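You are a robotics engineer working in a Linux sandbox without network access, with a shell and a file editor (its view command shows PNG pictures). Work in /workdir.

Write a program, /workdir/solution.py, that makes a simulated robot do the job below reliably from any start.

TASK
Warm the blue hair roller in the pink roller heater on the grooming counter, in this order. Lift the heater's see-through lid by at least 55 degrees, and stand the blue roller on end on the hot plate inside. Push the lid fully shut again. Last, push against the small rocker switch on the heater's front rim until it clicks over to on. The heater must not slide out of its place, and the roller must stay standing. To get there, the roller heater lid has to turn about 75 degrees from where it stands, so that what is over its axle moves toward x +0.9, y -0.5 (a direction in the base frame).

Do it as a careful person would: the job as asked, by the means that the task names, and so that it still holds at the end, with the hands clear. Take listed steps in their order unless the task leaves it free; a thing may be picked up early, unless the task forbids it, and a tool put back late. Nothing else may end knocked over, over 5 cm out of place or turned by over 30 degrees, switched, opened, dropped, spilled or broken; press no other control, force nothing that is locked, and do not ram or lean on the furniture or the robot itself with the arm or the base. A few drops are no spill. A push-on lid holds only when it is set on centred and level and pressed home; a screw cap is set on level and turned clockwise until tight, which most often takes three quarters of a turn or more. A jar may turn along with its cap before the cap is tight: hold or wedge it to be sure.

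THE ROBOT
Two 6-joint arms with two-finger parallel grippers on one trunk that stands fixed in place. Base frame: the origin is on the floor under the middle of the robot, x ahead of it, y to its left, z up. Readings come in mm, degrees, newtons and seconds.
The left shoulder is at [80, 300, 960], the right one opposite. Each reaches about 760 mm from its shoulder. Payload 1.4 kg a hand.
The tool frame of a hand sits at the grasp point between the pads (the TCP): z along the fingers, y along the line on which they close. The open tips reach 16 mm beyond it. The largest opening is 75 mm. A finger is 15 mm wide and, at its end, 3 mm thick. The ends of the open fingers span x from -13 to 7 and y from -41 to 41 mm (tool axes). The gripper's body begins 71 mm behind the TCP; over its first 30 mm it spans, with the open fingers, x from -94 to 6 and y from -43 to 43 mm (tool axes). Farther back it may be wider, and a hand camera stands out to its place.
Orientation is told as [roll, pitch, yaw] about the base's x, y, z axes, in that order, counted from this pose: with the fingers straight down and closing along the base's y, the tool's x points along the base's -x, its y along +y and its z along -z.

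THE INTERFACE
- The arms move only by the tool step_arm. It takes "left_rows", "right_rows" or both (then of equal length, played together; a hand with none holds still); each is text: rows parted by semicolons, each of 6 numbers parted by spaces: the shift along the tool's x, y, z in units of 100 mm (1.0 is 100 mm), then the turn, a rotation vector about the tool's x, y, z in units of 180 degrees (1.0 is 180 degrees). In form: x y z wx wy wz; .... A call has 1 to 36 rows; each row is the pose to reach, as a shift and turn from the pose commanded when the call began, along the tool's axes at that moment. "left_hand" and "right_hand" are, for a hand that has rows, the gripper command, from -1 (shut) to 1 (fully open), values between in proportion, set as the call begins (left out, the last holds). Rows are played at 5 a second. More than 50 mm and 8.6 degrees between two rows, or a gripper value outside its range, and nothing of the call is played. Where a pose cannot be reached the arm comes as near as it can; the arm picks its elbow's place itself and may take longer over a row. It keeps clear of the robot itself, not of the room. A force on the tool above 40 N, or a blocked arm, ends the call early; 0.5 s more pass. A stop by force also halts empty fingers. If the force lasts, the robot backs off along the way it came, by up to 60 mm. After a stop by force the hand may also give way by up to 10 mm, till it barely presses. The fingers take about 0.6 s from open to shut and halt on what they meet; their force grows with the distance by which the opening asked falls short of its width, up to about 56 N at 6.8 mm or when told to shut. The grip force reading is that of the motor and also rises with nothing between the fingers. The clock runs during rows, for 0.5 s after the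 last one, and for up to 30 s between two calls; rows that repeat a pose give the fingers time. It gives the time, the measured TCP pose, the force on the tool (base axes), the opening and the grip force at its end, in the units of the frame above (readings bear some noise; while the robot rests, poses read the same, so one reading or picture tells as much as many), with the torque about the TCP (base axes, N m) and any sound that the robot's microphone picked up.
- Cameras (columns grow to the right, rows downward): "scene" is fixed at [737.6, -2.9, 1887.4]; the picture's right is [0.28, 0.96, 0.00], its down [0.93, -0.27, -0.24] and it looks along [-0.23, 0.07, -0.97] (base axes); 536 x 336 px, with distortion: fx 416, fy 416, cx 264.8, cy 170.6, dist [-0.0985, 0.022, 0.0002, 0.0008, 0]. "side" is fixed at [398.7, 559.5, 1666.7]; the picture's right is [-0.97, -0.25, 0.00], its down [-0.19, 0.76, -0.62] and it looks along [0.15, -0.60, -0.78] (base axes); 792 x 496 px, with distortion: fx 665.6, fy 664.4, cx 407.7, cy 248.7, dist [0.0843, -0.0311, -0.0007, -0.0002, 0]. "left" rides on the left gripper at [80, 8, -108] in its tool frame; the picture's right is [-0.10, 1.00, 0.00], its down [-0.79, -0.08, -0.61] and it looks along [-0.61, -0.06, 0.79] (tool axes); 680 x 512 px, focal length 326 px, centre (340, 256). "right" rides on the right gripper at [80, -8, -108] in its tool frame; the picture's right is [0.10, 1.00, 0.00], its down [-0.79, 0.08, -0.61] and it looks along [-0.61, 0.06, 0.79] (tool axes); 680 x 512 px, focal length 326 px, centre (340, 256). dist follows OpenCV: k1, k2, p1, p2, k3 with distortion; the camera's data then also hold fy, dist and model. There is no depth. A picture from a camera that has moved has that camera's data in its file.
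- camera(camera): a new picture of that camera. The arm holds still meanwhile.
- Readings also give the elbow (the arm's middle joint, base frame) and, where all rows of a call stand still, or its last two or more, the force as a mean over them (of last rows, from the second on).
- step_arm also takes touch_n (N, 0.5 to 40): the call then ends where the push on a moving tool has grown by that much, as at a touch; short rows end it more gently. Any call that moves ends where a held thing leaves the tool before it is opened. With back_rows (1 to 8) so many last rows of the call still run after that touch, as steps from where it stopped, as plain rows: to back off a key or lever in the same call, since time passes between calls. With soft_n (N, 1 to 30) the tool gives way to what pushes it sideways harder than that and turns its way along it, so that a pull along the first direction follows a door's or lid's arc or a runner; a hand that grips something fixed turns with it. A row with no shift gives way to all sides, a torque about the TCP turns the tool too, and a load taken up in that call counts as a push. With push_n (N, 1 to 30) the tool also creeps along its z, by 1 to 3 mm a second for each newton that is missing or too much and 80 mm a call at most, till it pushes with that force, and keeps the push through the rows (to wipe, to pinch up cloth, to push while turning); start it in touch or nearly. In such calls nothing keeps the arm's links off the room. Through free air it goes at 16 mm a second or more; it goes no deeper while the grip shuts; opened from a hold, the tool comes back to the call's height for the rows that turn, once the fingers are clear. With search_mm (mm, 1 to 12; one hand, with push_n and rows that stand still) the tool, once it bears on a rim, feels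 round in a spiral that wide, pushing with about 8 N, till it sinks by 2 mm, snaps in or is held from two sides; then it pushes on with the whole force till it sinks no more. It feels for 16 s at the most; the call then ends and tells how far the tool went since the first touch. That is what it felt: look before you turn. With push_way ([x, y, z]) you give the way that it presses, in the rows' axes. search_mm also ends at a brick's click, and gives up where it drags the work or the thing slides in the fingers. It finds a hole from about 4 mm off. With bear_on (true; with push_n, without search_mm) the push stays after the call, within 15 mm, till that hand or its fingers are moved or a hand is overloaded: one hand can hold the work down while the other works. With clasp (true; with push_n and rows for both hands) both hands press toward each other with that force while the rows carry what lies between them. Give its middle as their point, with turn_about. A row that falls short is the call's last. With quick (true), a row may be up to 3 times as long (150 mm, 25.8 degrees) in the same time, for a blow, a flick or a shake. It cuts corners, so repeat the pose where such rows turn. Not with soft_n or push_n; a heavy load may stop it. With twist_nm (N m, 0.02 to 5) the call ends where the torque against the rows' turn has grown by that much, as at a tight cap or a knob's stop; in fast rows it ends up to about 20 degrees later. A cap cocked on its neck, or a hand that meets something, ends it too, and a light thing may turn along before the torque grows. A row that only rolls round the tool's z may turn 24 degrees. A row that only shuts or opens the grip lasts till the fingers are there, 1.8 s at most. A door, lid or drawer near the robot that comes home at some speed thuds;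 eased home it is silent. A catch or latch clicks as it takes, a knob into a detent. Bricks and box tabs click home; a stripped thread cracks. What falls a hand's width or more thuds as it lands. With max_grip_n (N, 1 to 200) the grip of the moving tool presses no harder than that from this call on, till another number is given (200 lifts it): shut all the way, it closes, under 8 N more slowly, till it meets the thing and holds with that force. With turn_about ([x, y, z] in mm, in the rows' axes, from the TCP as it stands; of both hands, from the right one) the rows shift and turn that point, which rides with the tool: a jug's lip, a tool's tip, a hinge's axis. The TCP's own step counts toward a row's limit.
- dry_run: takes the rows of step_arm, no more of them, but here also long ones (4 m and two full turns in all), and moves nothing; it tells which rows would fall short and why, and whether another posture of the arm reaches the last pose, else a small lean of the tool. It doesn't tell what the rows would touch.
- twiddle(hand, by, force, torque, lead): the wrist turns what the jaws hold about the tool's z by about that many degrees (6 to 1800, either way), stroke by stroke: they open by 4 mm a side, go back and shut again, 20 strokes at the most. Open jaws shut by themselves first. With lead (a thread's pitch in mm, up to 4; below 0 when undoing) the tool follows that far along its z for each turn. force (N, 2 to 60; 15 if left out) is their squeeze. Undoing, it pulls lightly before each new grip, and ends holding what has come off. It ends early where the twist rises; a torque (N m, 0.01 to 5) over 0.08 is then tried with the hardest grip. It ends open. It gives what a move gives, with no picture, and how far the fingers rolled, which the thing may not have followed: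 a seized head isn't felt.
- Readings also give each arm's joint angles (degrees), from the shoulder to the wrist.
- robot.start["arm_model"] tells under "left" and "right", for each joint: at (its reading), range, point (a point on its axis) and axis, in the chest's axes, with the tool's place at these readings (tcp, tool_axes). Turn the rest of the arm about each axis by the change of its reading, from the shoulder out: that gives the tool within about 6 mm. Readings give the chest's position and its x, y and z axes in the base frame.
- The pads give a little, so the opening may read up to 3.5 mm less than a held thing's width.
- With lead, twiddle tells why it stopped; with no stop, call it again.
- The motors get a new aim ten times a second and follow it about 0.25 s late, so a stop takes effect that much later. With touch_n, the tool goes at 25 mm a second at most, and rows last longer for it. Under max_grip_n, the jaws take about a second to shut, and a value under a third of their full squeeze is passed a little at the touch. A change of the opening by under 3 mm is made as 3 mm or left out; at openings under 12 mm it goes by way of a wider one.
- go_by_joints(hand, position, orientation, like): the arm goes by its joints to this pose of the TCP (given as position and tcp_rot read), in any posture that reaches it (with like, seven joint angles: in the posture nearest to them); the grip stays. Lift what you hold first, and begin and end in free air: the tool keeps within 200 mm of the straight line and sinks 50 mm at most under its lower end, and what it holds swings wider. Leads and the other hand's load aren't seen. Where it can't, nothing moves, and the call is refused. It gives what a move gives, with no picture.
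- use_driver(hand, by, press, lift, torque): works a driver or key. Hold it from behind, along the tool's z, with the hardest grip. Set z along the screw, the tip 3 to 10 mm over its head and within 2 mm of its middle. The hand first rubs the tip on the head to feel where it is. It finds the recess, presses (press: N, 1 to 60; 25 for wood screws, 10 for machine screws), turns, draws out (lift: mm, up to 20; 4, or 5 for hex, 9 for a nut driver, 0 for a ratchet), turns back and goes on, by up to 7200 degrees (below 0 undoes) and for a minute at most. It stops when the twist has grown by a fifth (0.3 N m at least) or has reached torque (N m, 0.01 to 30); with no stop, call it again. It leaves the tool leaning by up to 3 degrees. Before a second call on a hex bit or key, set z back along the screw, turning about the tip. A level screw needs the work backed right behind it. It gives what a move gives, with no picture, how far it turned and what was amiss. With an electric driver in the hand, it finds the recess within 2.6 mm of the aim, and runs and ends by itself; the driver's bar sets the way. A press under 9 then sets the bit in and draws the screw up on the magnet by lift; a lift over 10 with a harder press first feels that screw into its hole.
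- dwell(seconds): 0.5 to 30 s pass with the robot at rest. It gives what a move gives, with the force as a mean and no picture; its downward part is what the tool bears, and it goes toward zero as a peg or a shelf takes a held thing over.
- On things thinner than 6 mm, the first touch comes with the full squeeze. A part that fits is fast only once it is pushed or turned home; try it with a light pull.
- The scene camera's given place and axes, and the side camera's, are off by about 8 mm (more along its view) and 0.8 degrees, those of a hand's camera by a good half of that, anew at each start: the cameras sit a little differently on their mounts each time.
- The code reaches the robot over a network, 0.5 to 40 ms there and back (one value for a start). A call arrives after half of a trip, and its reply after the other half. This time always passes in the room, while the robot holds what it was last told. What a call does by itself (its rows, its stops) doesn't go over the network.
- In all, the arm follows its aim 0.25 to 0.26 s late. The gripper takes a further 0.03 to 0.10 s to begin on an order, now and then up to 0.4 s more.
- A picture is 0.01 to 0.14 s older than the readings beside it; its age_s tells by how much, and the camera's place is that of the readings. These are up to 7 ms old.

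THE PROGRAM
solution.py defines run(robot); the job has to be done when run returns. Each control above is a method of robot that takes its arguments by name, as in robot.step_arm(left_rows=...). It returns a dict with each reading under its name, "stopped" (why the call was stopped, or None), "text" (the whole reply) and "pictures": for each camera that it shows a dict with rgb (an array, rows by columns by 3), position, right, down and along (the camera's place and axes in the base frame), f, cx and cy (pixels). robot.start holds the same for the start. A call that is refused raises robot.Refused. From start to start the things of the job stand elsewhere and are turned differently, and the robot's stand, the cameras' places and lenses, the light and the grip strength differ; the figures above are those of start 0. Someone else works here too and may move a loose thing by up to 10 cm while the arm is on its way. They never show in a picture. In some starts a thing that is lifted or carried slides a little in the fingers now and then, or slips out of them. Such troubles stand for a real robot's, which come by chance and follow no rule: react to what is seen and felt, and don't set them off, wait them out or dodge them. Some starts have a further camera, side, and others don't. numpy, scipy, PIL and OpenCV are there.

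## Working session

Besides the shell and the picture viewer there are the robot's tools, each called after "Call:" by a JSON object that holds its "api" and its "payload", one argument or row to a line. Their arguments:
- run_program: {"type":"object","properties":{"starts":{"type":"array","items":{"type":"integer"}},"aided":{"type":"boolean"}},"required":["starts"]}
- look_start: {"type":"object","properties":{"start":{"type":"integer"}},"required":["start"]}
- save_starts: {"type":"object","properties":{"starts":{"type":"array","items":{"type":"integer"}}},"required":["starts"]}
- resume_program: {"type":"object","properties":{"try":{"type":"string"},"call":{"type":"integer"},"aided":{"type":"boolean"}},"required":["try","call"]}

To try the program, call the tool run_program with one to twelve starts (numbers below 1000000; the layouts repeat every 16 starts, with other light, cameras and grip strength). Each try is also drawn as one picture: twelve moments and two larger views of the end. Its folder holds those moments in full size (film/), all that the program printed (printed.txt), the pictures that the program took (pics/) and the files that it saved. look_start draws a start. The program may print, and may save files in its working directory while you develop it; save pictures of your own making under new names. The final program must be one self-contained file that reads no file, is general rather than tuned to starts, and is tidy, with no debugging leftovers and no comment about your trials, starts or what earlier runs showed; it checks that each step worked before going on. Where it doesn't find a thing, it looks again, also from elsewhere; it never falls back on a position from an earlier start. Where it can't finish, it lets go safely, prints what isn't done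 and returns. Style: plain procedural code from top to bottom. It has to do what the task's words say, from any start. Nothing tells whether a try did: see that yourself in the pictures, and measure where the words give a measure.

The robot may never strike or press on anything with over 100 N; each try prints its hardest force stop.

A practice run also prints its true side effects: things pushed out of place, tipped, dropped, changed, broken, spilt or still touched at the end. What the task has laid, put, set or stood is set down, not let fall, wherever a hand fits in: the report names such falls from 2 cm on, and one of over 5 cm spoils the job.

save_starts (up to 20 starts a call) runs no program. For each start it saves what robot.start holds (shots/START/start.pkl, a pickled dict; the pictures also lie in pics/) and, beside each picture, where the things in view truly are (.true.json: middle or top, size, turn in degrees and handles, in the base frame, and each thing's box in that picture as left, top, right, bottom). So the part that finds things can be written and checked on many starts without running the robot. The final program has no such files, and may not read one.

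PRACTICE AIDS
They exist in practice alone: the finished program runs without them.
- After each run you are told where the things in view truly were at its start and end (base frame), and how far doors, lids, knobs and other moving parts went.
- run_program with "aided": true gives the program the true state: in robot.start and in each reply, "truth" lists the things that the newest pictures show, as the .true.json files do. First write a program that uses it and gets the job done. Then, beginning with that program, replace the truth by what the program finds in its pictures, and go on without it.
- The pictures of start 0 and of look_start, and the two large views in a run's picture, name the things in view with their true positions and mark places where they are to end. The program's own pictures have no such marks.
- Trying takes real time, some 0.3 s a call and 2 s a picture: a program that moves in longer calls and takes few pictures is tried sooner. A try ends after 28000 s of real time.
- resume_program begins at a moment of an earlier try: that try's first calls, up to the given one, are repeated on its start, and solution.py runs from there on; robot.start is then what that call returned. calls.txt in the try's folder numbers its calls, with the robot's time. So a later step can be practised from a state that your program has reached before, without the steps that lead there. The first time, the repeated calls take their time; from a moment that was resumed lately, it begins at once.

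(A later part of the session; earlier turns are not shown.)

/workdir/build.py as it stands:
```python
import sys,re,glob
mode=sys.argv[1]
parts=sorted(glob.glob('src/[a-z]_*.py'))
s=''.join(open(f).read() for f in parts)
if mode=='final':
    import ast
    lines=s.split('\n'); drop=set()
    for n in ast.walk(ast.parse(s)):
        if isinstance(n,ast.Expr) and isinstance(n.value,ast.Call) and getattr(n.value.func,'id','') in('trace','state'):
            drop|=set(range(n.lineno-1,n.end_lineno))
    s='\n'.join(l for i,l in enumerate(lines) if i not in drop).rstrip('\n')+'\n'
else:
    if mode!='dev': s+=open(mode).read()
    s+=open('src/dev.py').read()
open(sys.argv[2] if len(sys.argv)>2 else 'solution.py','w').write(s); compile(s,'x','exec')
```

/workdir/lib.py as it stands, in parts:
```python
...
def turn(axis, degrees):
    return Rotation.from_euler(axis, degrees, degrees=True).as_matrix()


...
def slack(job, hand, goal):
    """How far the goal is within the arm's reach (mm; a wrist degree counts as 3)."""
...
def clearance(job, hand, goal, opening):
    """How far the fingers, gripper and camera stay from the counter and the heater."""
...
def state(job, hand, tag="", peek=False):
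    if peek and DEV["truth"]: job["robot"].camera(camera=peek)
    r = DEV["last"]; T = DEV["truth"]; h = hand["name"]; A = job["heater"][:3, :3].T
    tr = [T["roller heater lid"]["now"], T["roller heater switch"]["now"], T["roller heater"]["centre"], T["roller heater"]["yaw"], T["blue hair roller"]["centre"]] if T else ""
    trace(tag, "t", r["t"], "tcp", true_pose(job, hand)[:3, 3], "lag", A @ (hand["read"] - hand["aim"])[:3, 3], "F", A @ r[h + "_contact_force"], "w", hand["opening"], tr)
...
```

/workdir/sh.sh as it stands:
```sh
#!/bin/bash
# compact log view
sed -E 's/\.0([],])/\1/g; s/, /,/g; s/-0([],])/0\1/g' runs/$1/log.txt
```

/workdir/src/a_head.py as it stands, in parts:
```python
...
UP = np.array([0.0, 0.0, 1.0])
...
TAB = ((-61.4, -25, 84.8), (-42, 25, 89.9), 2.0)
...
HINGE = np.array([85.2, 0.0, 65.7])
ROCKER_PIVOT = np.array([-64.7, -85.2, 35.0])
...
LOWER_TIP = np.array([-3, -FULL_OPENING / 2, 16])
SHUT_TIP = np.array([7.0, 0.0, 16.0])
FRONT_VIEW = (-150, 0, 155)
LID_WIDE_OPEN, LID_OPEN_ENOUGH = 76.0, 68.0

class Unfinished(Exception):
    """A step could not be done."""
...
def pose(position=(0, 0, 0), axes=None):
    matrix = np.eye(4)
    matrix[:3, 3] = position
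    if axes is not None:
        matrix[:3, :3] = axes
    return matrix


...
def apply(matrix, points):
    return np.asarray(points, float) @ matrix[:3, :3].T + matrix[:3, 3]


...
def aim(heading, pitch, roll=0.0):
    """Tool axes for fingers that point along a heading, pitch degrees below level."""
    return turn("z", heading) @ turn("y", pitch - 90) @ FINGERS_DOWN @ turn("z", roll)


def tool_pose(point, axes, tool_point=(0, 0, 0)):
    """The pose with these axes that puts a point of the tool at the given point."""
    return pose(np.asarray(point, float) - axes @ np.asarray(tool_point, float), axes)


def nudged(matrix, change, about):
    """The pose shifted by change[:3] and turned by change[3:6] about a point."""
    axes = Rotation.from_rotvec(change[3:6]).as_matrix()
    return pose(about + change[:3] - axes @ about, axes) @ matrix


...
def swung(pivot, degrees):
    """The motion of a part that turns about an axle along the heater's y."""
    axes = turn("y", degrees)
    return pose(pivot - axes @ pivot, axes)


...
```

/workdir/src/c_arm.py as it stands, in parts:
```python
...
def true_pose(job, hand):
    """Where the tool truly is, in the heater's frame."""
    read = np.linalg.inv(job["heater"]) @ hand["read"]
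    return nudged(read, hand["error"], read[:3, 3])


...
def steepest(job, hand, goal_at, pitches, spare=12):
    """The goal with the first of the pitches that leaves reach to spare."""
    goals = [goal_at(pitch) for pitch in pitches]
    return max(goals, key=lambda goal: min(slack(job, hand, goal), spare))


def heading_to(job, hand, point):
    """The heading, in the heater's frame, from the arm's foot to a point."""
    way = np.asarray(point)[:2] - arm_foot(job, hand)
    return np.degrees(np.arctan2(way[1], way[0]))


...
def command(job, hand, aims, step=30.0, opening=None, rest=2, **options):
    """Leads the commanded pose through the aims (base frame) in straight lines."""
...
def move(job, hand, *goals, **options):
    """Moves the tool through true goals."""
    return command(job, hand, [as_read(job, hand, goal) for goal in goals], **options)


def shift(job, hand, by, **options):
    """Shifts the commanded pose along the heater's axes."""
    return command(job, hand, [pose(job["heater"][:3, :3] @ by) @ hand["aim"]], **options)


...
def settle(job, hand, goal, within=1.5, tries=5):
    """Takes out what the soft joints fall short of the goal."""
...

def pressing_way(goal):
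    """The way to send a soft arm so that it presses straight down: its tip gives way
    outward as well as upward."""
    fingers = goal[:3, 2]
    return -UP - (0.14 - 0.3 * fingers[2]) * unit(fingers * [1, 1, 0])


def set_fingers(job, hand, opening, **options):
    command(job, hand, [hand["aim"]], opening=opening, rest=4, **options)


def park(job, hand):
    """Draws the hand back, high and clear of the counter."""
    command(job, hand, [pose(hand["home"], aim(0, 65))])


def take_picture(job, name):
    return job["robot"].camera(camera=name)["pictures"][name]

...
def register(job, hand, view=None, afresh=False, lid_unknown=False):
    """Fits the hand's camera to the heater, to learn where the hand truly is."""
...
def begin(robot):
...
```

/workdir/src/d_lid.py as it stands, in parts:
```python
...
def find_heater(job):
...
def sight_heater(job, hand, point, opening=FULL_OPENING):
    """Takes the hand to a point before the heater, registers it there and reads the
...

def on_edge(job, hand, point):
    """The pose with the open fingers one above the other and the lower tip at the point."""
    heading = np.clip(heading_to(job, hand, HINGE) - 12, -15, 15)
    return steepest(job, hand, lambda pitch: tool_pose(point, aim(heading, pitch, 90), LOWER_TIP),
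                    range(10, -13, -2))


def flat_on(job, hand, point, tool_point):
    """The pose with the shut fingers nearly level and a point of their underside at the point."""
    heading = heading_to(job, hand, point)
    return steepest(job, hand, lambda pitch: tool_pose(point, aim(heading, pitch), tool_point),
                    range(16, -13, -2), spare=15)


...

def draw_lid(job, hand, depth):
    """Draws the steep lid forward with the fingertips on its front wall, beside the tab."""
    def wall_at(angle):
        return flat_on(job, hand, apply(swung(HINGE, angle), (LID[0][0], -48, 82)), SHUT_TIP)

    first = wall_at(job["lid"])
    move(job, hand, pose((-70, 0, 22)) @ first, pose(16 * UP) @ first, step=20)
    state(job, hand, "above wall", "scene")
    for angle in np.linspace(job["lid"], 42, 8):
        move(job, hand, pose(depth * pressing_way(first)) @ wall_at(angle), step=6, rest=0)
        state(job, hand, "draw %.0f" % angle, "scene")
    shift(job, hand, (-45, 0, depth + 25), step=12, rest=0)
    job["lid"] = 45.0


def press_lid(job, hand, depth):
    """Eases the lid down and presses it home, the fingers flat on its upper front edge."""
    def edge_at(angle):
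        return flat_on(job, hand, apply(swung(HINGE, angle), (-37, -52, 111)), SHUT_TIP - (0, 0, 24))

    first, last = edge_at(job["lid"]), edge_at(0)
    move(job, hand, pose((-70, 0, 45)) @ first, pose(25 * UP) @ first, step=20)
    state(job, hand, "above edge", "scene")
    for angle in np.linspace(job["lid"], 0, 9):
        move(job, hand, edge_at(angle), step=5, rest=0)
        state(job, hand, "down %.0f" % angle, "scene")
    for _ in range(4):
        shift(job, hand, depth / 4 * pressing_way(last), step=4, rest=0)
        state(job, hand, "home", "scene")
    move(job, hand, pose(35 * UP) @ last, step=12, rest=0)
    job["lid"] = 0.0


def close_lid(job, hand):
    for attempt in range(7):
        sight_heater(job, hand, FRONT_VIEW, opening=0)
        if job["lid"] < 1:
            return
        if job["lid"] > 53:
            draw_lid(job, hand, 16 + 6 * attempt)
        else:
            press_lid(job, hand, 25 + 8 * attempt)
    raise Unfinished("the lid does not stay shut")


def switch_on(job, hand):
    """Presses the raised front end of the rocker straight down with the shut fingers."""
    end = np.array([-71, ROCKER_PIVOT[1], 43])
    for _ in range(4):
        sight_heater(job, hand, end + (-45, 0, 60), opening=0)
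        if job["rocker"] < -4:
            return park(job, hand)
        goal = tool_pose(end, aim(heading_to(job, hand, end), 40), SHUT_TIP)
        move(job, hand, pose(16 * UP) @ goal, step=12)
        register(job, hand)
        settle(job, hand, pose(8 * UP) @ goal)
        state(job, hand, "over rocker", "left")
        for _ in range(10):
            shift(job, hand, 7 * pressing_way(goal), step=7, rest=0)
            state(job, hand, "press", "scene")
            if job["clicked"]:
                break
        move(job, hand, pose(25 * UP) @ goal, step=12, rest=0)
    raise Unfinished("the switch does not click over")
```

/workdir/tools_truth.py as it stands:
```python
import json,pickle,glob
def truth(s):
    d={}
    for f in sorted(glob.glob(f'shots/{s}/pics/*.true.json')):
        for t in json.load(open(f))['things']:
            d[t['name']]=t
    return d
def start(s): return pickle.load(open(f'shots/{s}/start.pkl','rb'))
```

```bash
cd /workdir && python3 - <<'EOF'
import re
p='src/d_lid.py'; s=open(p).read()
a=s.index('def on_edge'); b=s.index('def flat_on')
s=s[:a]+'''def on_edge(job, hand, point, tool_point=LOWER_TIP):
    """The pose with the open fingers one above the other and a point of theirs at the point."""
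    heading = np.clip(heading_to(job, hand, HINGE) - 12, -15, 15)
    return steepest(job, hand, lambda pitch: tool_pose(point, aim(heading, pitch, 90), tool_point),
                    range(10, -13, -2))


'''+s[b:]
a=s.index('def draw_lid'); b=s.index('def press_lid')
s=s[:a]+'''def draw_lid(job, hand, depth):
    """Draws the steep lid forward with the upper finger's pad on the edge of its tab."""
    def pad_at(angle):
        edge = apply(swung(HINGE, angle), (TAB[0][0], 0, TAB[1][2]))
        return on_edge(job, hand, edge, UPPER_PAD)

    first = pad_at(job["lid"])
    move(job, hand, pose((-125, 0, first[2, 3]), aim(0, 28, 45)), pose((-60, 0, 14)) @ first,
         opening=2 * UPPER_PAD[1])
    settle(job, hand, pose((-60, 0, 14)) @ first, within=5, tries=3)
    move(job, hand, pose(14 * UP) @ first, step=12)
    state(job, hand, "above tab", "scene")
    for angle in np.linspace(job["lid"], 45, 8):
        move(job, hand, pose(depth * pressing_way(first)) @ pad_at(angle), step=6, rest=0)
        state(job, hand, "draw %.0f" % angle, "scene")
    shift(job, hand, (-60, 0, depth + 15), step=12, rest=0)
    move(job, hand, pose((-135, 0, 175), aim(0, 28, 45)), rest=0)
    job["lid"] = 45.0


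'''+s[b:]
s=s.replace("draw_lid(job, hand, 16 + 6 * attempt)","draw_lid(job, hand, 10 + 6 * attempt)")
open(p,'w').write(s)
p='src/a_head.py'; s=open(p).read()
s=s.replace("SHUT_TIP =","UPPER_PAD = np.array([-3.0, 31.0, 4.0])\nSHUT_TIP =")
s=s.replace("76.0, 68.0","73.0, 66.0")
open(p,'w').write(s)
EOF
python3 build.py dev
```

```text
(no output)
```

Call:
{"api": "run_program", "payload": {
  "starts": [1,5],
  "aided": true
}}

```text
start 1: the program ran to its end; ended at 232 s after 276 calls; force stops 0; side effects: none; picture: runs/008_start1/film.png
truly, at the start (base frame, mm): roller heater lid middle [683.0, 48.0, 950.0], turned to -0.0 degrees (shut 0.0, open 95.0); blue hair roller middle [620.0, -212.0, 878.0], turned 153.0 degrees; roller heater hot plate top [684.0, 48.0, 889.0], turned -120.0 degrees; roller heater switch middle [569.0, 16.0, 889.0], turned to -12.0 degrees (shut -12.0, open 12.0); comb middle [524.0, -240.0, 852.0], turned -98.0 degrees; hair dryer middle [727.0, 390.0, 889.0], turned -90.0 degrees; orange flannel middle [595.0, -521.0, 853.0], its own corners [[464.0, -434.0, 853.0], [506.0, -648.0, 853.0], [722.0, -606.0, 853.0], [680.0, -392.0, 853.0]], 100% lying open; electric toothbrush middle [694.0, -300.0, 958.0], turned -90.0 degrees; hair dryer switch middle [724.0, 342.0, 904.0], slid to 0.0 (shut 0.0, open 20.0); grooming counter top drawer middle [640.0, -100.0, 709.0], slid to 0.0 (shut 0.0, open 336.0); roller heater middle [667.0, 58.0, 882.0], turned -120.0 degrees; toothbrush charger middle [824.0, -200.0, 871.0], turned -90.0 degrees; grooming counter left door middle [485.0, 364.0, 458.0], turned to 0.0 degrees (shut 0.0, open 100.0)
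truly, at the end (base frame, mm): roller heater lid middle [683.0, 48.0, 950.0], turned to -0.0 degrees (shut 0.0, open 95.0); blue hair roller middle [655.0, 25.0, 917.0], turned 176.0 degrees; roller heater hot plate top [684.0, 47.0, 889.0], turned -120.0 degrees; roller heater switch middle [569.0, 16.0, 889.0], turned to -12.0 degrees (shut -12.0, open 12.0); roller heater middle [667.0, 57.0, 882.0], turned -120.0 degrees; comb middle [524.0, -240.0, 852.0], turned -98.0 degrees; grooming counter top drawer middle [640.0, -100.0, 709.0], slid to 0.0 (shut 0.0, open 336.0); electric toothbrush middle [694.0, -300.0, 958.0], turned -90.0 degrees; roller heater cord middle [883.0, 42.0, 911.0]; orange flannel middle [595.0, -521.0, 853.0], its own corners [[464.0, -434.0, 853.0], [506.0, -648.0, 853.0], [722.0, -606.0, 853.0], [680.0, -392.0, 853.0]], 100% lying open; toothbrush charger middle [824.0, -200.0, 871.0], turned -90.0 degrees; hair dryer switch middle [724.0, 342.0, 904.0], slid to 0.0 (shut 0.0, open 20.0); hair dryer middle [727.0, 390.0, 889.0], turned -90.0 degrees; toothbrush charger cord middle [940.0, -57.0, 889.0]; grooming counter second drawer middle [640.0, -100.0, 541.0], slid to 0.0 (shut 0.0, open 336.0); toothbrush charger plug middle [975.0, 15.0, 1053.0], turned -90.0 degrees
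truly, parts that move: roller heater lid turns from 0 (shut) to 95 (open) degrees: -0 at the start, -0 to 77.1 on the way, -0 at the end; roller heater switch turns from -12 (shut) to 12 (open) degrees: -12 at the start, -12 to -11.5 on the way, -12 at the end; hair dryer switch slides from 0 (shut) to 20 (open) mm: 0 at the start, 0 to 0 on the way, 0 at the end; grooming counter top drawer slides from 0 (shut) to 336 (open) mm: 0 at the start, 0 to 0 on the way, 0 at the end; grooming counter left door turns from 0 (shut) to 100 (open) degrees: 0 at the start, 0 to 0 on the way, 0 at the end; counter power point second switch turns from -12 (shut) to 12 (open) degrees: 12 at the start, 12 to 12 on the way, 12 at the end; counter power point third switch turns from -12 (shut) to 12 (open) degrees: 12 at the start, 12 to 12 on the way, 12 at the end; counter power point first switch turns from -12 (shut) to 12 (open) degrees: 12 at the start, 12 to 12 on the way, 12 at the end
Not done: the switch does not click over

start 5: the program ran to its end; ended at 213 s after 255 calls; force stops 0; side effects: none; picture: runs/008_start5/film.png
truly, at the start (base frame, mm): roller heater lid middle [733.0, 48.0, 950.0], turned to -0.0 degrees (shut 0.0, open 95.0); blue hair roller middle [673.0, -276.0, 878.0], turned 63.0 degrees; roller heater hot plate top [734.0, 48.0, 889.0], turned -120.0 degrees; roller heater switch middle [619.0, 16.0, 889.0], turned to -12.0 degrees (shut -12.0, open 12.0); comb middle [574.0, -240.0, 852.0], turned -98.0 degrees; orange flannel middle [645.0, -521.0, 853.0], its own corners [[514.0, -434.0, 853.0], [556.0, -648.0, 853.0], [772.0, -606.0, 853.0], [730.0, -392.0, 853.0]], 100% lying open; hair dryer middle [777.0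, 390.0, 889.0], turned -90.0 degrees; electric toothbrush middle [744.0, -300.0, 958.0], turned -90.0 degrees; hair dryer switch middle [774.0, 342.0, 904.0], slid to 0.0 (shut 0.0, open 20.0); grooming counter top drawer middle [690.0, -100.0, 709.0], slid to 0.0 (shut 0.0, open 336.0); roller heater middle [717.0, 58.0, 882.0], turned -120.0 degrees
truly, at the end (base frame, mm): roller heater lid middle [733.0, 48.0, 950.0], turned to -0.0 degrees (shut 0.0, open 95.0); blue hair roller middle [692.0, -3.0, 917.0], turned 89.0 degrees; roller heater hot plate top [734.0, 48.0, 889.0], turned -120.0 degrees; roller heater switch middle [619.0, 16.0, 889.0], turned to -12.0 degrees (shut -12.0, open 12.0); roller heater middle [717.0, 58.0, 882.0], turned -120.0 degrees; comb middle [574.0, -240.0, 852.0], turned -98.0 degrees; grooming counter top drawer middle [690.0, -100.0, 709.0], slid to 0.0 (shut 0.0, open 336.0); roller heater cord middle [933.0, 42.0, 911.0]; electric toothbrush middle [744.0, -300.0, 958.0], turned -90.0 degrees; orange flannel middle [645.0, -521.0, 853.0], its own corners [[514.0, -434.0, 853.0], [556.0, -648.0, 853.0], [772.0, -606.0, 853.0], [730.0, -392.0, 853.0]], 100% lying open; toothbrush charger middle [874.0, -200.0, 871.0], turned -90.0 degrees; hair dryer switch middle [774.0, 342.0, 904.0], slid to 0.0 (shut 0.0, open 20.0); hair dryer middle [777.0, 390.0, 889.0], turned -90.0 degrees; toothbrush charger cord middle [990.0, -57.0, 889.0]; grooming counter second drawer middle [690.0, -100.0, 541.0], slid to 0.0 (shut 0.0, open 336.0); toothbrush charger plug middle [1025.0, 15.0, 1053.0], turned -90.0 degrees
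truly, parts that move: roller heater lid turns from 0 (shut) to 95 (open) degrees: -0 at the start, -0 to 73.5 on the way, -0 at the end; roller heater switch turns from -12 (shut) to 12 (open) degrees: -12 at the start, -12 to -11.4 on the way, -12 at the end; hair dryer switch slides from 0 (shut) to 20 (open) mm: 0 at the start, 0 to 0 on the way, 0 at the end; grooming counter top drawer slides from 0 (shut) to 336 (open) mm: 0 at the start, 0 to 0 on the way, 0 at the end; counter power point second switch turns from -12 (shut) to 12 (open) degrees: 12 at the start, 12 to 12 on the way, 12 at the end; counter power point third switch turns from -12 (shut) to 12 (open) degrees: 12 at the start, 12 to 12 on the way, 12 at the end; counter power point first switch turns from -12 (shut) to 12 (open) degrees: 12 at the start, 12 to 12 on the way, 12 at the end; counter power point fourth switch turns from -12 (shut) to 12 (open) degrees: -12 at the start, -12 to -12 on the way, -12 at the end
Not done: the switch does not click over
```

```bash
cd /workdir && ./sh.sh 008_start1 | sed -n '/above tab/,$p' | grep -vE 'register' | sed -E 's/,\[[0-9]+,-?[0-9]+,917\]//' | cut -c1-150 | head -52
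```

```text
[109] above tab t 116.6 tcp [60.1,5.3,204.5] lag [-1.5,1.4,6.7] F [-8.8,-0.1,-1] w 62.2 [74.7,-12,[667,57,882],-120]
[111] draw 75 t 118.1 tcp [60.6,4.8,185.3] lag [0.9,0.8,11.5] F [0.7,0.8,2.4] w 62.2 [74.7,-12,[667,57,882],-120]
[113] draw 71 t 119.1 tcp [52.6,6,184] lag [3.8,1.9,11.7] F [11.2,1.4,2.4] w 62.3 [71.5,-12,[667,57,882],-120]
[115] draw 66 t 120.0 tcp [41.8,5.6,181.5] lag [3.9,1.6,11.6] F [8.2,0.7,0.2] w 62.3 [67.3,-12,[667,57,882],-120]
[117] draw 62 t 121.0 tcp [31.2,6.4,178.2] lag [4,2.3,11.4] F [7.7,1.4,0.5] w 62.3 [63,-12,[667,57,882],-120]
[119] draw 58 t 121.9 tcp [21.2,6.2,174.3] lag [4.4,2.1,11.4] F [6.2,1.3,0.2] w 62.3 [58.7,-12,[667,57,882],-120]
[121] draw 54 t 122.9 tcp [10.6,6,169.5] lag [3.9,1.9,11.3] F [8.4,1.5,-0.5] w 62.3 [54.2,-12,[667,57,882],-120]
[123] draw 49 t 123.8 tcp [0.7,5.7,162.7] lag [3.6,1.6,9.9] F [6.1,0.3,-0.1] w 62.2 [49.1,-12,[667,57,882],-120]
[125] draw 45 t 124.7 tcp [-8,5.5,155.9] lag [4.2,1.4,9.2] F [5.3,0,-0.1] w 62.3 [44.7,-12,[667,57,882],-120]
[129] lid 37.5 rocker 10 t 131.2 tcp [-150.3,-2,157.5] lag [-0.4,0.4,2.5] F [-5.7,-1.2,-2.1] w 0.0 [38,-12,[667,57,882],-120]
[131] above edge t 135.6 tcp [24.1,-50.4,210.7] lag [-1.3,1.2,5.1] F [-8.2,-0.4,-2.8] w 0.0 [38,-12,[667,57,882],-120]
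[133] down 38 t 137.4 tcp [24.8,-50.2,186.3] lag [-0.7,1.3,5.7] F [1.4,0.7,1.7] w 0.0 [38,-12,[667,57,882],-120]
[135] down 33 t 138.5 tcp [18.4,-50.4,167] lag [1.8,1.1,-7.5] F [7.7,0.1,1.3] w 0.0 [28.1,-12,[667,57,882],-120]
[137] down 28 t 139.7 tcp [10.5,-51.3,160.8] lag [2.1,0.2,-7] F [10.2,0.1,1.2] w 0.0 [24.2,-12,[667,57,882],-120]
[139] down 23 t 140.8 tcp [2.9,-51,152.9] lag [2.2,0.5,-7.5] F [8,0.2,0.6] w 0.0 [19.7,-12,[667,57,882],-120]
[141] down 19 t 141.9 tcp [-3.8,-51,145.4] lag [2.6,0.5,-7] F [9.3,0.4,0.3] w 0.0 [14.7,-12,[667,57,882],-120]
[143] down 14 t 143.1 tcp [-10.4,-51.4,137] lag [2.3,0.2,-6.9] F [6.6,0.4,0.4] w 0.0 [8.5,-12,[667,57,882],-120]
[145] down 9 t 144.2 tcp [-16.4,-51.4,128.2] lag [2,0.2,-6.6] F [6.7,0.3,0.6] w 0.0 [2.5,-12,[667,57,882],-120]
[146]    >> None ['heard: thud']
[147] down 5 t 145.4 tcp [-19.8,-51.3,123.5] lag [3.5,0.2,-1.9] F [6.8,0,0.6] w 0.0 [0,-12,[667,57,882],-120]
[149] down 0 t 146.5 tcp [-21.7,-51.2,123] lag [5.7,0.3,7.5] F [6.7,0.3,0.7] w 0.0 [0,-12,[667,57,882],-120]
[151] home t 147.7 tcp [-22.2,-51.3,122.2] lag [7.1,0.3,14.9] F [4.7,0.7,1.8] w 0.0 [0,-12,[667,57,882],-120]
[153] home t 148.8 tcp [-22,-51.2,121.5] lag [9,0.5,22.5] F [4,-0.3,2.7] w 0.0 [0,-12,[667,57,882],-120]
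[155] home t 150.0 tcp [-22.8,-50.3,121.1] lag [10.1,1.5,30.3] F [2.6,0.7,3.3] w 0.0 [0,-12,[667,57,882],-120]
[157] home t 151.1 tcp [-23.5,-50.7,120.2] lag [11.3,1.2,37.7] F [2.5,-0.9,3.5] w 0.0 [0,-12,[667,57,882],-120]
[160] lid 0.0 rocker 12 t 154.8 tcp [-149.6,0.3,145.9] lag [0.4,0.3,-8.6] F [-1.2,-0.1,-2.4] w 0.0 [0,-12,[667,57,882],-120]
[162] lid 0.0 rocker 12 t 157.5 tcp [-115.4,-84.5,109.9] lag [0.6,-0.6,6.4] F [-4.3,0,0] w 0.0 [0,-12,[667,57,882],-120]
[168] over rocker t 163.3 tcp [-78.7,-84.5,67.2] lag [1.2,1.9,8.1] F [5.4,-0.1,1.3] w 0.0 [0,-12,[667,57,882],-120]
[170] press t 164.2 tcp [-80.3,-84.7,59.7] lag [1.8,1.8,7.6] F [0,1,2] w 0.0 [0,-12,[667,57,882],-120]
[172] press t 165.2 tcp [-78,-84.9,57.7] lag [6.5,1.5,12.6] F [3.3,0.9,2.3] w 0.0 [0,-11.5,[667,57,882],-120]
[174] press t 166.1 tcp [-75.2,-84.6,56.8] lag [11.7,1.8,18.7] F [4.3,0.4,2.2] w 0.0 [0,-11.6,[667,57,882],-120]
[176] press t 167.1 tcp [-72.6,-84.8,55.6] lag [16.5,1.7,24.5] F [4,1,2.7] w 0.0 [0,-11.7,[667,57,882],-120]
[178] press t 168.0 tcp [-70.3,-84.6,54.5] lag [21.1,1.8,30.4] F [2.6,0,3.7] w 0.0 [0,-12,[667,57,882],-120]
[180] press t 168.9 tcp [-68.7,-84.8,53.8] lag [25.1,1.6,36.7] F [4.6,0.1,3.9] w 0.0 [0,-12,[667,57,882],-120]
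[182] press t 169.9 tcp [-67.4,-85,52.9] lag [28.7,1.4,42.8] F [4.5,-0.2,4.4] w 0.0 [0,-12,[667,57,882],-120]
[184] press t 170.8 tcp [-66,-85,51.9] lag [32.4,1.4,48.8] F [4.1,0.4,4.6] w 0.0 [0,-12,[667,57,882],-120]
[186] press t 171.8 tcp [-65,-85,51.3] lag [35.8,1.4,55.2] F [4.9,0.1,5.6] w 0.0 [0,-12,[667,57,882],-120]
[188] press t 172.7 tcp [-64.4,-84.8,50.3] lag [38.7,1.5,61.2] F [4,0.7,6.6] w 0.0 [0,-12,[667,57,882],-120]
[191] lid 0.0 rocker 12 t 176.3 tcp [-116.1,-85.5,92.8] lag [0,0.5,-9.6] F [-0.1,1,-2.2] w 0.0 [0,-12,[667,57,882],-120]
[197] over rocker t 182.1 tcp [-78.9,-85.1,66.1] lag [1.7,0.5,7.5] F [-0.2,-0.2,2] w 0.0 [0,-12,[667,57,882],-120]
[199] press t 183.1 tcp [-81,-85.2,59.3] lag [1.9,0.4,7.7] F [1.7,-0.4,1.5] w 0.0 [0,-12,[667,57,882],-120]
[201] press t 184.0 tcp [-78,-85.2,57.7] lag [7.2,0.4,13.1] F [2.9,0.2,2.7] w 0.0 [0,-11.5,[667,57,882],-120]
[203] press t 184.9 tcp [-75.2,-85.5,56.3] lag [12.3,0.1,18.7] F [3.4,0,3.2] w 0.0 [0,-11.5,[667,57,882],-120]
[205] press t 185.9 tcp [-73,-85.7,55.2] lag [16.9,-0.1,24.6] F [5.2,-0.1,3.8] w 0.0 [0,-11.6,[667,57,882],-120]
[207] press t 186.8 tcp [-70.9,-85.6,54] lag [21.4,-0.1,30.4] F [4.3,-0.2,3.9] w 0.0 [0,-11.9,[667,57,882],-120]
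[209] press t 187.8 tcp [-68.8,-85.5,53.1] lag [25.7,0,36.5] F [3.6,-0.3,4] w 0.0 [0,-12,[667,57,882],-120]
[211] press t 188.7 tcp [-67.4,-85.2,52.1] lag [29.5,0.3,42.5] F [5.3,-0.3,5.3] w 0.0 [0,-12,[667,57,882],-120]
[213] press t 189.7 tcp [-65.9,-85.2,51.1] lag [33.3,0.3,48.5] F [3.8,0.6,5.1] w 0.0 [0,-12,[667,57,882],-120]
[215] press t 190.6 tcp [-65.4,-85.1,50.5] lag [36.2,0.4,54.9] F [0.7,0.2,5.8] w 0.0 [0,-12,[667,57,882],-120]
[217] press t 191.6 tcp [-64.6,-85.1,49.8] lag [39.3,0.4,61.2] F [2.2,-1,6.8] w 0.0 [0,-12,[667,57,882],-120]
[220] lid 0.0 rocker 12 t 195.2 tcp [-116.1,-86.2,93] lag [0.1,-0.8,-9.7] F [0.2,-0.9,-1.6] w 0.0 [0,-12,[667,57,882],-120]
[226] over rocker t 201.0 tcp [-78.3,-85.5,67.3] lag [2.4,-0.1,9.9] F [-0.5,-1.2,1.5] w 0.0 [0,-12,[667,57,882],-120]
```

```bash
cd /workdir && python3 - <<'EOF'
p='src/c_arm.py'; s=open(p).read()
a=s.index('def pressing_way'); b=s.index('def set_fingers')
s=s[:a]+'''def pressing_way(goal):
    """The way to send the tool so that it presses straight down: the soft wrist gives
    way across the fingers."""
    fingers = goal[:3, 2]
    return fingers * fingers[2] / (1 - fingers[2] ** 2) * [1, 1, 0] - UP


def press_harder(job, hand, goal, tool_point, more):
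    """Sends the tool deeper, and brings it back over the goal where it has given way."""
    tool, sent = true_pose(job, hand), np.linalg.inv(job["heater"]) @ hand["aim"]
    drift = (apply(goal, tool_point) - apply(tool, tool_point)) * [1, 1, 0]
    spin = Rotation.from_matrix(goal[:3, :3] @ tool[:3, :3].T).as_rotvec()
    change = np.r_[np.clip(0.7 * drift, -3, 3) + more * pressing_way(goal), 0.7 * spin]
    return command(job, hand, [job["heater"] @ nudged(sent, change, apply(sent, tool_point))],
                   step=6, rest=0)


'''+s[b:]
open(p,'w').write(s)
p='src/d_lid.py'; s=open(p).read()
a=s.index('def switch_on')
s=s[:a]+'''def switch_on(job, hand):
    """Presses the raised front end of the rocker straight down with the shut fingers."""
    end = np.array([-71.5, ROCKER_PIVOT[1], 43])
    for attempt in range(4):
        sight_heater(job, hand, end + (-45, 0, 60), opening=0)
        if job["rocker"] < -4:
            return park(job, hand)
        heading = heading_to(job, hand, end)
        goal = steepest(job, hand, lambda pitch: tool_pose(end, aim(heading, pitch), SHUT_TIP),
                        range(48, 30, -3))
        move(job, hand, pose(14 * UP) @ goal, step=12)
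        register(job, hand)
        for _ in range(16 + 4 * attempt):
            press_harder(job, hand, goal, SHUT_TIP, 4)
            state(job, hand, "press %s %.0f" % (np.round(apply(true_pose(job, hand), SHUT_TIP), 1), np.degrees(np.arcsin(-true_pose(job, hand)[2, 2]))), "scene")
            if job["clicked"]:
                break
        move(job, hand, goal, pose(25 * UP) @ goal, step=15, rest=0)
    raise Unfinished("the switch does not click over")
'''
s=s.replace('''        move(job, hand, edge_at(angle), step=5, rest=0)
''','''        move(job, hand, edge_at(angle), step=5 if angle > 15 else 2, rest=0)
''')
open(p,'w').write(s)
EOF
cat > e_sw.py <<'EOF'

def run(robot):
    job = begin(robot)
    left = job["hands"]["left"]
    find_heater(job)
    park(job, left)
    try:
        switch_on(job, left)
    except Unfinished as t:
        print(t)
EOF
python3 build.py e_sw.py
```

```text
(no output)
```

Call:
{"api": "run_program", "payload": {
  "starts": [5],
  "aided": true
}}

```text
start 5: the program ran to its end; ended at 100 s after 198 calls; force stops 0; side effects: none; picture: runs/009_start5/film.png
truly, at the start (base frame, mm): roller heater lid middle [733.0, 48.0, 950.0], turned to -0.0 degrees (shut 0.0, open 95.0); blue hair roller middle [673.0, -276.0, 878.0], turned 63.0 degrees; roller heater hot plate top [734.0, 48.0, 889.0], turned -120.0 degrees; roller heater switch middle [619.0, 16.0, 889.0], turned to -12.0 degrees (shut -12.0, open 12.0); comb middle [574.0, -240.0, 852.0], turned -98.0 degrees; orange flannel middle [645.0, -521.0, 853.0], its own corners [[514.0, -434.0, 853.0], [556.0, -648.0, 853.0], [772.0, -606.0, 853.0], [730.0, -392.0, 853.0]], 100% lying open; hair dryer middle [777.0, 390.0, 889.0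], turned -90.0 degrees; electric toothbrush middle [744.0, -300.0, 958.0], turned -90.0 degrees; hair dryer switch middle [774.0, 342.0, 904.0], slid to 0.0 (shut 0.0, open 20.0); grooming counter top drawer middle [690.0, -100.0, 709.0], slid to 0.0 (shut 0.0, open 336.0); roller heater middle [717.0, 58.0, 882.0], turned -120.0 degrees
truly, at the end (base frame, mm): roller heater lid middle [735.0, 48.0, 950.0], turned to -0.0 degrees (shut 0.0, open 95.0); blue hair roller middle [673.0, -276.0, 878.0], turned 63.0 degrees; roller heater hot plate top [737.0, 47.0, 889.0], turned -119.0 degrees; roller heater switch middle [622.0, 14.0, 889.0], turned to -12.0 degrees (shut -12.0, open 12.0); roller heater middle [719.0, 57.0, 882.0], turned -119.0 degrees; comb middle [574.0, -240.0, 852.0], turned -98.0 degrees; grooming counter top drawer middle [690.0, -100.0, 709.0], slid to 0.0 (shut 0.0, open 336.0); roller heater cord middle [935.0, 43.0, 910.0]; orange flannel middle [645.0, -521.0, 853.0], its own corners [[514.0, -434.0, 853.0], [556.0, -648.0, 853.0], [772.0, -606.0, 853.0], [730.0, -392.0, 853.0]], 100% lying open; electric toothbrush middle [744.0, -300.0, 958.0], turned -90.0 degrees; toothbrush charger middle [874.0, -200.0, 871.0], turned -90.0 degrees; hair dryer switch middle [774.0, 342.0, 904.0], slid to 0.0 (shut 0.0, open 20.0); hair dryer middle [777.0, 390.0, 889.0], turned -90.0 degrees; toothbrush charger cord middle [990.0, -57.0, 889.0]; grooming counter second drawer middle [690.0, -100.0, 541.0], slid to 0.0 (shut 0.0, open 336.0); toothbrush charger plug middle [1025.0, 15.0, 1053.0], turned -90.0 degrees
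truly, parts that move: roller heater lid turns from 0 (shut) to 95 (open) degrees: -0 at the start, -0 to -0 on the way, -0 at the end; roller heater switch turns from -12 (shut) to 12 (open) degrees: -12 at the start, -12 to -4.2 on the way, -12 at the end; hair dryer switch slides from 0 (shut) to 20 (open) mm: 0 at the start, 0 to 0 on the way, 0 at the end; grooming counter top drawer slides from 0 (shut) to 336 (open) mm: 0 at the start, 0 to 0 on the way, 0 at the end; grooming counter second drawer slides from 0 (shut) to 336 (open) mm: 0 at the start, 0 to 0 on the way, 0 at the end
the switch does not click over
```

```bash
cd /workdir && ./sh.sh 009_start5 | sed -E 's/,\[[0-9]+,-?[0-9]+,878\]//; s/ +/ /g' | cut -c1-170 | awk 'NR<=26 || (NR>70 && NR%2==0)'
```

```text
[1] afar -30 0.99 [4.4,2.3,3.7] 200 0.71
[4] register left [3.2,4.9,-11.6] [-1.2,2.7,2.4] doubt [0.6,0.3,0.5] 223 0.99
[4] lid 0.0 rocker 12 t 5.6 tcp [-113.4,-79.6,95] lag [-0.1,0.6,3.6] F [-8.2,0,-1.3] w 0.0 [0,-12,[717,58,882],-120]
[6] register left [0.7,1.3,-0.8] [0,0.3,0.1] doubt [0.5,0.2,0.3] 163 0.9
[8] press [-76.3 -83. 43.3] 49 t 9.8 tcp [-81.5,-83.2,60] lag [-0.6,2.8,-8.7] F [13.2,0,1.4] w 0.0 [0,-12,[717,58,882],-120]
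[10] press [-78.7 -83.4 39.6] 49 t 10.6 tcp [-84,-83.6,56.2] lag [-1.4,4.1,-8.4] F [11.6,1.1,1.9] w 0.0 [0,-11.7,[717,58,882],-120]
[12] press [-78.8 -83.5 39.7] 48 t 11.3 tcp [-84.5,-83.7,56.2] lag [-0.3,5.3,-4.4] F [12.7,0.6,1.2] w 0.0 [0,-11.7,[717,58,882],-120]
[14] press [-79.2 -83.9 38.6] 47 t 12.1 tcp [-84.8,-84.2,55.1] lag [0.7,6.2,-1.5] F [0.5,1.6,1] w 0.0 [0,-11.7,[717,58,882],-120]
[16] press [-79.1 -84. 39.1] 47 t 12.9 tcp [-84.9,-84.3,55.6] lag [2,7.1,2.9] F [10.7,2.1,2.6] w 0.0 [0,-11.7,[717,57,882],-120]
[18] press [-80.5 -88.7 37.8] 48 t 13.7 tcp [-86.1,-88.9,54.3] lag [2,3.4,5.6] F [0.8,0.3,0.7] w 0.0 [0,-11.7,[717,57,882],-120]
[20] press [-80.7 -87.6 37. ] 48 t 14.4 tcp [-86.3,-87.8,53.5] lag [3.1,2.1,8.7] F [6.3,0.3,2.9] w 0.0 [0,-11.4,[717,57,882],-120]
[22] press [-80.9 -86.6 36.3] 47 t 15.2 tcp [-86.6,-86.7,52.8] lag [4.2,1.6,12] F [-2.2,-0.8,1.7] w 0.0 [0,-11.3,[717,57,882],-120]
[24] press [-80.6 -85.9 36.4] 47 t 16.0 tcp [-86.4,-86.1,52.9] lag [5.7,1.5,16] F [6.2,0.3,5.4] w 0.0 [0,-11.3,[717,57,882],-120]
[26] press [-82.2 -85.8 34.8] 48 t 16.8 tcp [-87.9,-85.8,51.3] lag [5.5,1.4,18.4] F [-8.1,-1.3,1.9] w 0.0 [0,-11.8,[717,57,882],-120]
[28] press [-82.2 -87.3 34.5] 48 t 17.5 tcp [-87.8,-87.4,51] lag [6.9,-0.4,22] F [-4.2,1,3] w 0.0 [0,-11.5,[717,57,882],-120]
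[30] press [-82.1 -86.2 34.4] 47 t 18.3 tcp [-87.8,-86.2,50.9] lag [8.3,-0.5,25.9] F [3.2,-0.2,6.8] w 0.0 [0,-11.2,[717,57,882],-120]
[32] press [-82.6 -86.1 33.7] 47 t 19.1 tcp [-88.3,-86.2,50.2] lag [9.1,-0.9,29.2] F [-7.4,-0.4,4.1] w 0.0 [0,-10.8,[717,57,882],-120]
[34] press [-82.3 -85.7 33.9] 47 t 19.9 tcp [-88,-85.8,50.4] lag [10.7,-1,33.3] F [3.2,-0.6,7.1] w 0.0 [0,-10.8,[717,57,882],-120]
[36] press [-82.7 -85.8 33.2] 47 t 20.6 tcp [-88.4,-85.9,49.7] lag [11.5,-1.2,36.6] F [-5.3,-1.1,4.3] w 0.0 [0,-10.6,[717,57,882],-120]
[38] press [-82.6 -85.7 32.9] 47 t 21.4 tcp [-88.3,-85.9,49.4] lag [12.9,-1.4,40.2] F [-7.4,-0.1,5] w 0.0 [0,-10.6,[717,57,882],-120]
[41] register left [-0.6,-2.9,-1] [0,-0.1,-0.3] doubt [0.7,0.3,0.6] 218 0.99
[41] lid 0.0 rocker 14 t 24.5 tcp [-116.8,-89.5,95.7] lag [0.4,-1.4,-6.3] F [6.2,0.4,0.9] w 0.0 [0,-12,[717,57,882],-120]
[43] register left [0.9,-0.1,0.8] [0,-0.3,0.1] doubt [0.5,0.2,0.2] 176 0.91
[45] press [-75.6 -86.3 51.6] 49 t 28.9 tcp [-80.9,-86.5,68.3] lag [-0.2,-2,-2.2] F [4,-0.5,1.1] w 0.0 [0,-12,[717,57,882],-120]
[47] press [-78.3 -86. 39.5] 49 t 29.6 tcp [-83.5,-86.2,56.2] lag [-1,-2.4,-10.2] F [12.7,0,1.7] w 0.0 [0,-11.9,[717,57,882],-120]
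[49] press [-80.5 -86.2 37.6] 48 t 30.4 tcp [-85.9,-86.4,54.2] lag [-1.7,-3,-8.1] F [-0.7,-1.3,-0.8] w 0.0 [0,-11.9,[717,57,882],-120]
[139] register left [-1.1,-1.2,-0.8] [0,0,-0.2] doubt [0.7,0.3,0.7] 221 1.0
[141] register left [0.6,0.9,0.7] [0,0.4,0] doubt [0.5,0.2,0.3] 157 0.86
[145] press [-79.7 -85. 38.3] 49 t 77.7 tcp [-84.7,-85.2,55] lag [-1.7,0.4,-11.3] F [12.1,0.3,2.7] w 0.0 [0,-11.7,[719,57,882],-119]
[149] press [-81.5 -84.2 36.2] 48 t 79.2 tcp [-87.2,-84.3,52.7] lag [-0.9,1.3,-5.5] F [2.9,-0.2,-0.2] w 0.0 [0,-11.5,[719,57,882],-119]
[153] press [-83.4 -84.9 34.7] 47 t 80.8 tcp [-89,-85,51.2] lag [-0.2,1,0.9] F [-2.9,-0.6,-0.8] w 0.0 [0,-11.8,[719,57,882],-119]
[157] press [-84.5 -85.8 33.6] 48 t 82.3 tcp [-90,-86,50.2] lag [1.6,-0.1,7.9] F [2.2,-0.3,1.1] w 0.0 [0,-11.8,[719,57,882],-119]
[161] press [-84.4 -84.9 32.8] 47 t 84.0 tcp [-90,-85.1,49.3] lag [4.3,-0.6,14.9] F [0.9,-0.1,5] w 0.0 [0,-11.8,[719,57,882],-119]
[165] press [-84.5 -84.6 32.6] 47 t 85.5 tcp [-90.3,-84.8,49.1] lag [6.7,0.3,22.6] F [4.8,-0.8,7] w 0.0 [0,-11.9,[719,57,882],-119]
[169] press [-84.9 -85.4 32. ] 47 t 87.1 tcp [-90.7,-85.6,48.5] lag [8.7,0.5,29.9] F [-0.4,0.3,5.6] w 0.0 [0,-11.9,[719,57,882],-119]
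[173] press [-84.9 -85.2 31.1] 47 t 88.6 tcp [-90.6,-85.4,47.6] lag [11.4,0.6,36.9] F [-5.7,0.6,6.3] w 0.0 [0,-11.9,[719,57,882],-119]
[177] press [-84.7 -86.1 30.9] 47 t 90.2 tcp [-90.4,-86.2,47.4] lag [14.2,-0.5,44.6] F [-5.7,0,6.6] w 0.0 [0,-11.9,[719,57,882],-119]
[181] press [-84.9 -85.7 29.9] 47 t 91.7 tcp [-90.5,-85.9,46.4] lag [16.7,-0.4,51.5] F [-10.2,-1,8.6] w 0.0 [0,-12,[719,57,882],-119]
[185] press [-84.6 -85.4 29.8] 47 t 93.3 tcp [-90.2,-85.6,46.3] lag [19.6,-0.4,59.4] F [-1.2,-0.2,13.4] w 0.0 [0,-12,[719,57,882],-119]
[189] press [-84.6 -85.2 29.2] 47 t 94.8 tcp [-90.3,-85.4,45.7] lag [22.1,0,66.7] F [-4.9,-0.5,13.2] w 0.0 [0,-12,[719,57,882],-119]
[193] press [-84.6 -85.3 28.9] 47 t 96.4 tcp [-90.3,-85.5,45.4] lag [24.8,0.1,74.3] F [-6.2,-0.1,13.2] w 0.0 [0,-12,[719,57,882],-119]
[197] press [-84.4 -85. 28.3] 47 t 97.9 tcp [-90,-85.1,44.8] lag [27.6,-0.4,81.7] F [-10.2,-0.2,13.4] w 0.0 [0,-12,[719,57,882],-119]
```

```bash
cd /workdir && ./sh.sh 009_start5 | sed -E 's/,\[[0-9]+,-?[0-9]+,878\]//; s/ +/ /g; s/t [0-9.]+ tcp \[[^]]*\]//; s/w 0.0//' | cut -c1-170 | awk 'NR>26 && NR<=70'
```

```text
[51] press [-80.1 -86. 37.3] 47  lag [-0.1,-3.4,-4.4] F [2.3,-0.4,0.7]  [0,-11.7,[717,57,882],-120]
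[53] press [-80. -85.9 37.2] 47  lag [1.3,-3.7,-0.6] F [5.5,-1.1,3.9]  [0,-11.7,[717,57,882],-120]
[55] press [-80.1 -85.7 37.1] 47  lag [2.3,-3.8,3.2] F [5.5,-0.9,1.3]  [0,-11.6,[717,57,882],-120]
[57] press [-83.1 -85.7 34.7] 48  lag [0.8,-4.1,4.8] F [-7.6,-1.3,-1.2]  [0,-11.7,[717,57,882],-120]
[59] press [-83.2 -85.8 33.7] 48  lag [2.2,-4.3,7.8] F [0.7,-0.4,2.8]  [0,-11.4,[717,57,882],-120]
[61] press [-83. -85.7 33.3] 47  lag [3.7,-4.4,11.4] F [6.5,-1.2,5]  [0,-11.4,[717,57,882],-120]
[63] press [-83.2 -85.6 33.3] 47  lag [4.7,-4.5,15.3] F [4.3,-0.8,4.3]  [0,-11.2,[717,57,882],-120]
[65] press [-83.6 -85.7 32.5] 47  lag [5.6,-4.6,18.4] F [-10.2,-0.6,-0.1]  [0,-11.5,[717,57,882],-120]
[67] press [-83.5 -85.8 32.1] 47  lag [6.9,-4.9,22] F [-5.8,-0.2,3.1]  [0,-11.5,[717,57,882],-120]
[69] press [-83.4 -85.7 32.2] 47  lag [8.3,-5,26] F [-0.8,0.4,3.7]  [0,-11.4,[717,57,882],-120]
[71] press [-83.7 -85.8 31.6] 47  lag [9.4,-5.3,29.4] F [-6.9,0.1,3.7]  [0,-11.4,[717,57,882],-120]
[73] press [-83.8 -85.7 31.3] 47  lag [10.6,-5.5,33] F [-9.9,0,4.4]  [0,-11.4,[717,57,882],-120]
[75] press [-83.5 -85.7 30.9] 47  lag [12.2,-5.7,36.7] F [-10.7,-1.5,4.7]  [0,-11.4,[717,57,882],-120]
[77] press [-83.2 -85.6 31.1] 47  lag [13.9,-5.8,40.8] F [0.9,-0.3,9.8]  [0,-11.3,[717,57,882],-120]
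[79] press [-83.3 -85.6 30.8] 47  lag [15.1,-6,44.4] F [0.6,-0.4,9.8]  [0,-11.3,[717,57,882],-120]
[81] press [-83.3 -85.9 30.5] 47  lag [16.3,-6.4,48.1] F [-3.6,-0.1,9.6]  [0,-11.4,[717,57,882],-120]
[83] press [-83.4 -85.6 30.2] 47  lag [17.6,-6.5,51.7] F [-4.4,-0.1,10.8]  [0,-11.4,[717,57,882],-120]
[86] register left [-2.3,-0.6,-0.6] [-0.1,0.3,-0.6] doubt [0.7,0.3,0.7] 214 0.98
[86] lid 0.0 rocker 14  lag [-0.2,-2.2,-6.4] F [6.8,0.1,1]  [0,-12,[718,57,882],-120]
[88] register left [0.5,1.2,0.8] [0,0,0.1] doubt [0.5,0.2,0.2] 168 0.87
[90] press [-75.9 -85.4 53.7] 49  lag [-0.8,-0.9,-0.1] F [5.2,0.6,1.4]  [0,-12,[718,57,882],-120]
[92] press [-78. -85.3 44.5] 49  lag [-1.1,-0.7,-5.2] F [6.7,0.3,0.9]  [0,-12,[718,57,882],-120]
[94] press [-78.7 -85.2 39.3] 48  lag [-0.4,-0.6,-6.4] F [9.3,1.1,1.7]  [0,-11.9,[718,57,882],-120]
[96] press [-78.9 -85.4 39. ] 47  lag [0.7,-0.7,-2.7] F [10.4,-0.1,2.2]  [0,-11.9,[718,57,882],-120]
[98] press [-78.9 -85.1 38.7] 47  lag [1.9,-0.4,0.9] F [7.2,-0.6,0.9]  [0,-11.6,[718,57,882],-120]
[100] press [-79. -84.6 38.5] 47  lag [3.1,0.3,4.6] F [8.5,-0.3,2.4]  [0,-11.6,[718,57,882],-120]
[102] press [-79.1 -86.6 37.7] 47  lag [4.2,-1.1,7.8] F [-3.1,-0.7,1.8]  [0,-11.6,[718,57,882],-120]
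[104] press [-81. -85.3 36.2] 48  lag [3.8,-0.7,10.2] F [-2.1,-0.1,1.2]  [0,-11.7,[718,57,882],-120]
[106] press [-82.3 -85. 34.9] 48  lag [3.9,-0.3,12.9] F [-6.7,0.1,0.4]  [0,-12,[718,57,882],-120]
[108] press [-82.2 -85.2 34.6] 48  lag [5.3,-0.2,16.6] F [3.7,-0.3,5]  [0,-11.4,[718,57,882],-120]
[110] press [-82.1 -85.5 34.3] 47  lag [6.6,-0.5,20.3] F [4.6,1.3,6]  [0,-11.2,[718,57,882],-120]
[112] press [-82.3 -85.3 33.6] 47  lag [7.7,-0.4,23.5] F [-0.8,-0.4,5.9]  [0,-11,[718,57,882],-120]
[114] press [-82.5 -85.6 33.6] 47  lag [8.9,-0.6,27.4] F [-0.9,0.3,5.3]  [0,-11,[718,57,882],-120]
[116] press [-82.4 -84.8 33.3] 47  lag [10.2,0,31.1] F [-1,-1,6.5]  [0,-10.9,[718,57,882],-120]
[118] press [-82.1 -85.4 33.2] 47  lag [11.8,-0.2,34.9] F [2.2,0.5,7.7]  [0,-10.8,[718,57,882],-120]
[120] press [-82.3 -84.8 33. ] 47  lag [12.8,0.5,38.7] F [-0.4,0.3,8.7]  [0,-10.7,[718,57,882],-120]
[122] press [-82.9 -85. 32.1] 48  lag [13.7,0.7,41.7] F [-9.8,-0.6,5.4]  [0,-10.3,[718,57,882],-120]
[124] press [-82.7 -84.9 32.1] 47  lag [15.2,1,45.7] F [0.1,-0.4,9]  [0,-10.1,[718,57,882],-120]
[126] press [-83.2 -84.5 31.2] 47  lag [16,1.7,48.8] F [4.6,0.3,9.8]  [0,-4.3,[718,57,882],-120]
[128] press [-83.6 -85.9 30.6] 47  lag [16.9,1,52.1] F [-7.1,-0.3,7.5]  [0,-4.4,[718,57,882],-120]
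[130] press [-83.3 -86.1 30.6] 47  lag [18.4,0.4,56.1] F [-0.7,0.1,11.8]  [0,-5,[718,57,882],-120]
[132] press [-83.4 -85.6 29.9] 47  lag [19.6,0.5,59.4] F [-7.9,-0.5,9.8]  [0,-5.1,[718,57,882],-119]
[134] press [-83.3 -85.5 29.6] 47  lag [21,0.4,63] F [-11.2,-1.2,11.2]  [0,-5.1,[718,57,882],-119]
[136] press [-83.4 -86.2 29.5] 47  lag [22.3,-0.4,66.9] F [-9.9,-0.5,12.1]  [0,-4.9,[719,57,882],-119]
```

```bash
cd /workdir && python3 build.py dev lib.py && cat > t20.py <<'EOF'
from lib import *
import lib
from tools_truth import *
lib.trace=lambda *a:None
class R:
    def camera(s,camera): return {'pictures':s.start['pictures']}
for s in (0,1,2,3,5):
    r=R(); r.start=start(s); job=begin(r); T=truth(s); job['heater']=pose(T['roller heater']['centre'][:2]+[850],turn('z',-30))
    end=np.array([-72,-85.2,43.])
    for n,h in job['hands'].items():
        hd=heading_to(job,h,end)
        print(s,n,round(hd),[(p,round(slack(job,h,tool_pose(end,aim(hd,p),SHUT_TIP)))) for p in range(40,91,5)])
print(h['arm'])
print([(p,round(clearance(job,job['hands']['left'],tool_pose(end,aim(0,p),(0,0,16))@pose((0,0,-8)),0))) for p in range(40,91,5)])
EOF
python3 t20.py
```

```text
0 left 10 [(40, 141), (45, 118), (50, 96), (55, 73), (60, 50), (65, 28), (70, 5), (75, -17), (80, -38), (85, -59), (90, -79)]
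0 right 70 [(40, 25), (45, 4), (50, -18), (55, -41), (60, -64), (65, -86), (70, -109), (75, -131), (80, -153), (85, -175), (90, -195)]
1 left 1 [(40, 102), (45, 80), (50, 58), (55, 35), (60, 12), (65, -11), (70, -33), (75, -55), (80, -77), (85, -98), (90, -118)]
1 right 63 [(40, 82), (45, 60), (50, 38), (55, 15), (60, -7), (65, -30), (70, -53), (75, -75), (80, -97), (85, -118), (90, -138)]
2 left 7 [(40, 80), (45, 58), (50, 36), (55, 13), (60, -10), (65, -33), (70, -55), (75, -77), (80, -99), (85, -120), (90, -141)]
2 right 64 [(40, 16), (45, -5), (50, -28), (55, -50), (60, -73), (65, -96), (70, -118), (75, -141), (80, -163), (85, -184), (90, -205)]
3 left 5 [(40, 123), (45, 101), (50, 79), (55, 56), (60, 33), (65, 10), (70, -12), (75, -34), (80, -56), (85, -77), (90, -97)]
3 right 66 [(40, 55), (45, 33), (50, 11), (55, -11), (60, -34), (65, -57), (70, -80), (75, -102), (80, -124), (85, -145), (90, -166)]
5 left 3 [(40, 60), (45, 38), (50, 16), (55, -7), (60, -29), (65, -52), (70, -75), (75, -97), (80, -119), (85, -140), (90, -161)]
5 right 60 [(40, 42), (45, 20), (50, -2), (55, -25), (60, -48), (65, -70), (70, -93), (75, -115), (80, -137), (85, -158), (90, -179)]
{'foot': array([  60., -300.]), 'shoulder_z': np.float64(960.3), 'shoulder_out': np.float64(20.000249998437518), 'upper': np.float64(264.0366073104258), 'fore': np.float64(252.20317206569786), 'wrist': np.float64(74.02014000000001), 'tcp': array([ 43.99402,   0.     , 166.35464])}
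[(40, 8), (45, 9), (50, 10), (55, 11), (60, 11), (65, 12), (70, 11), (75, 7), (80, 1), (85, -5), (90, -9)]
```

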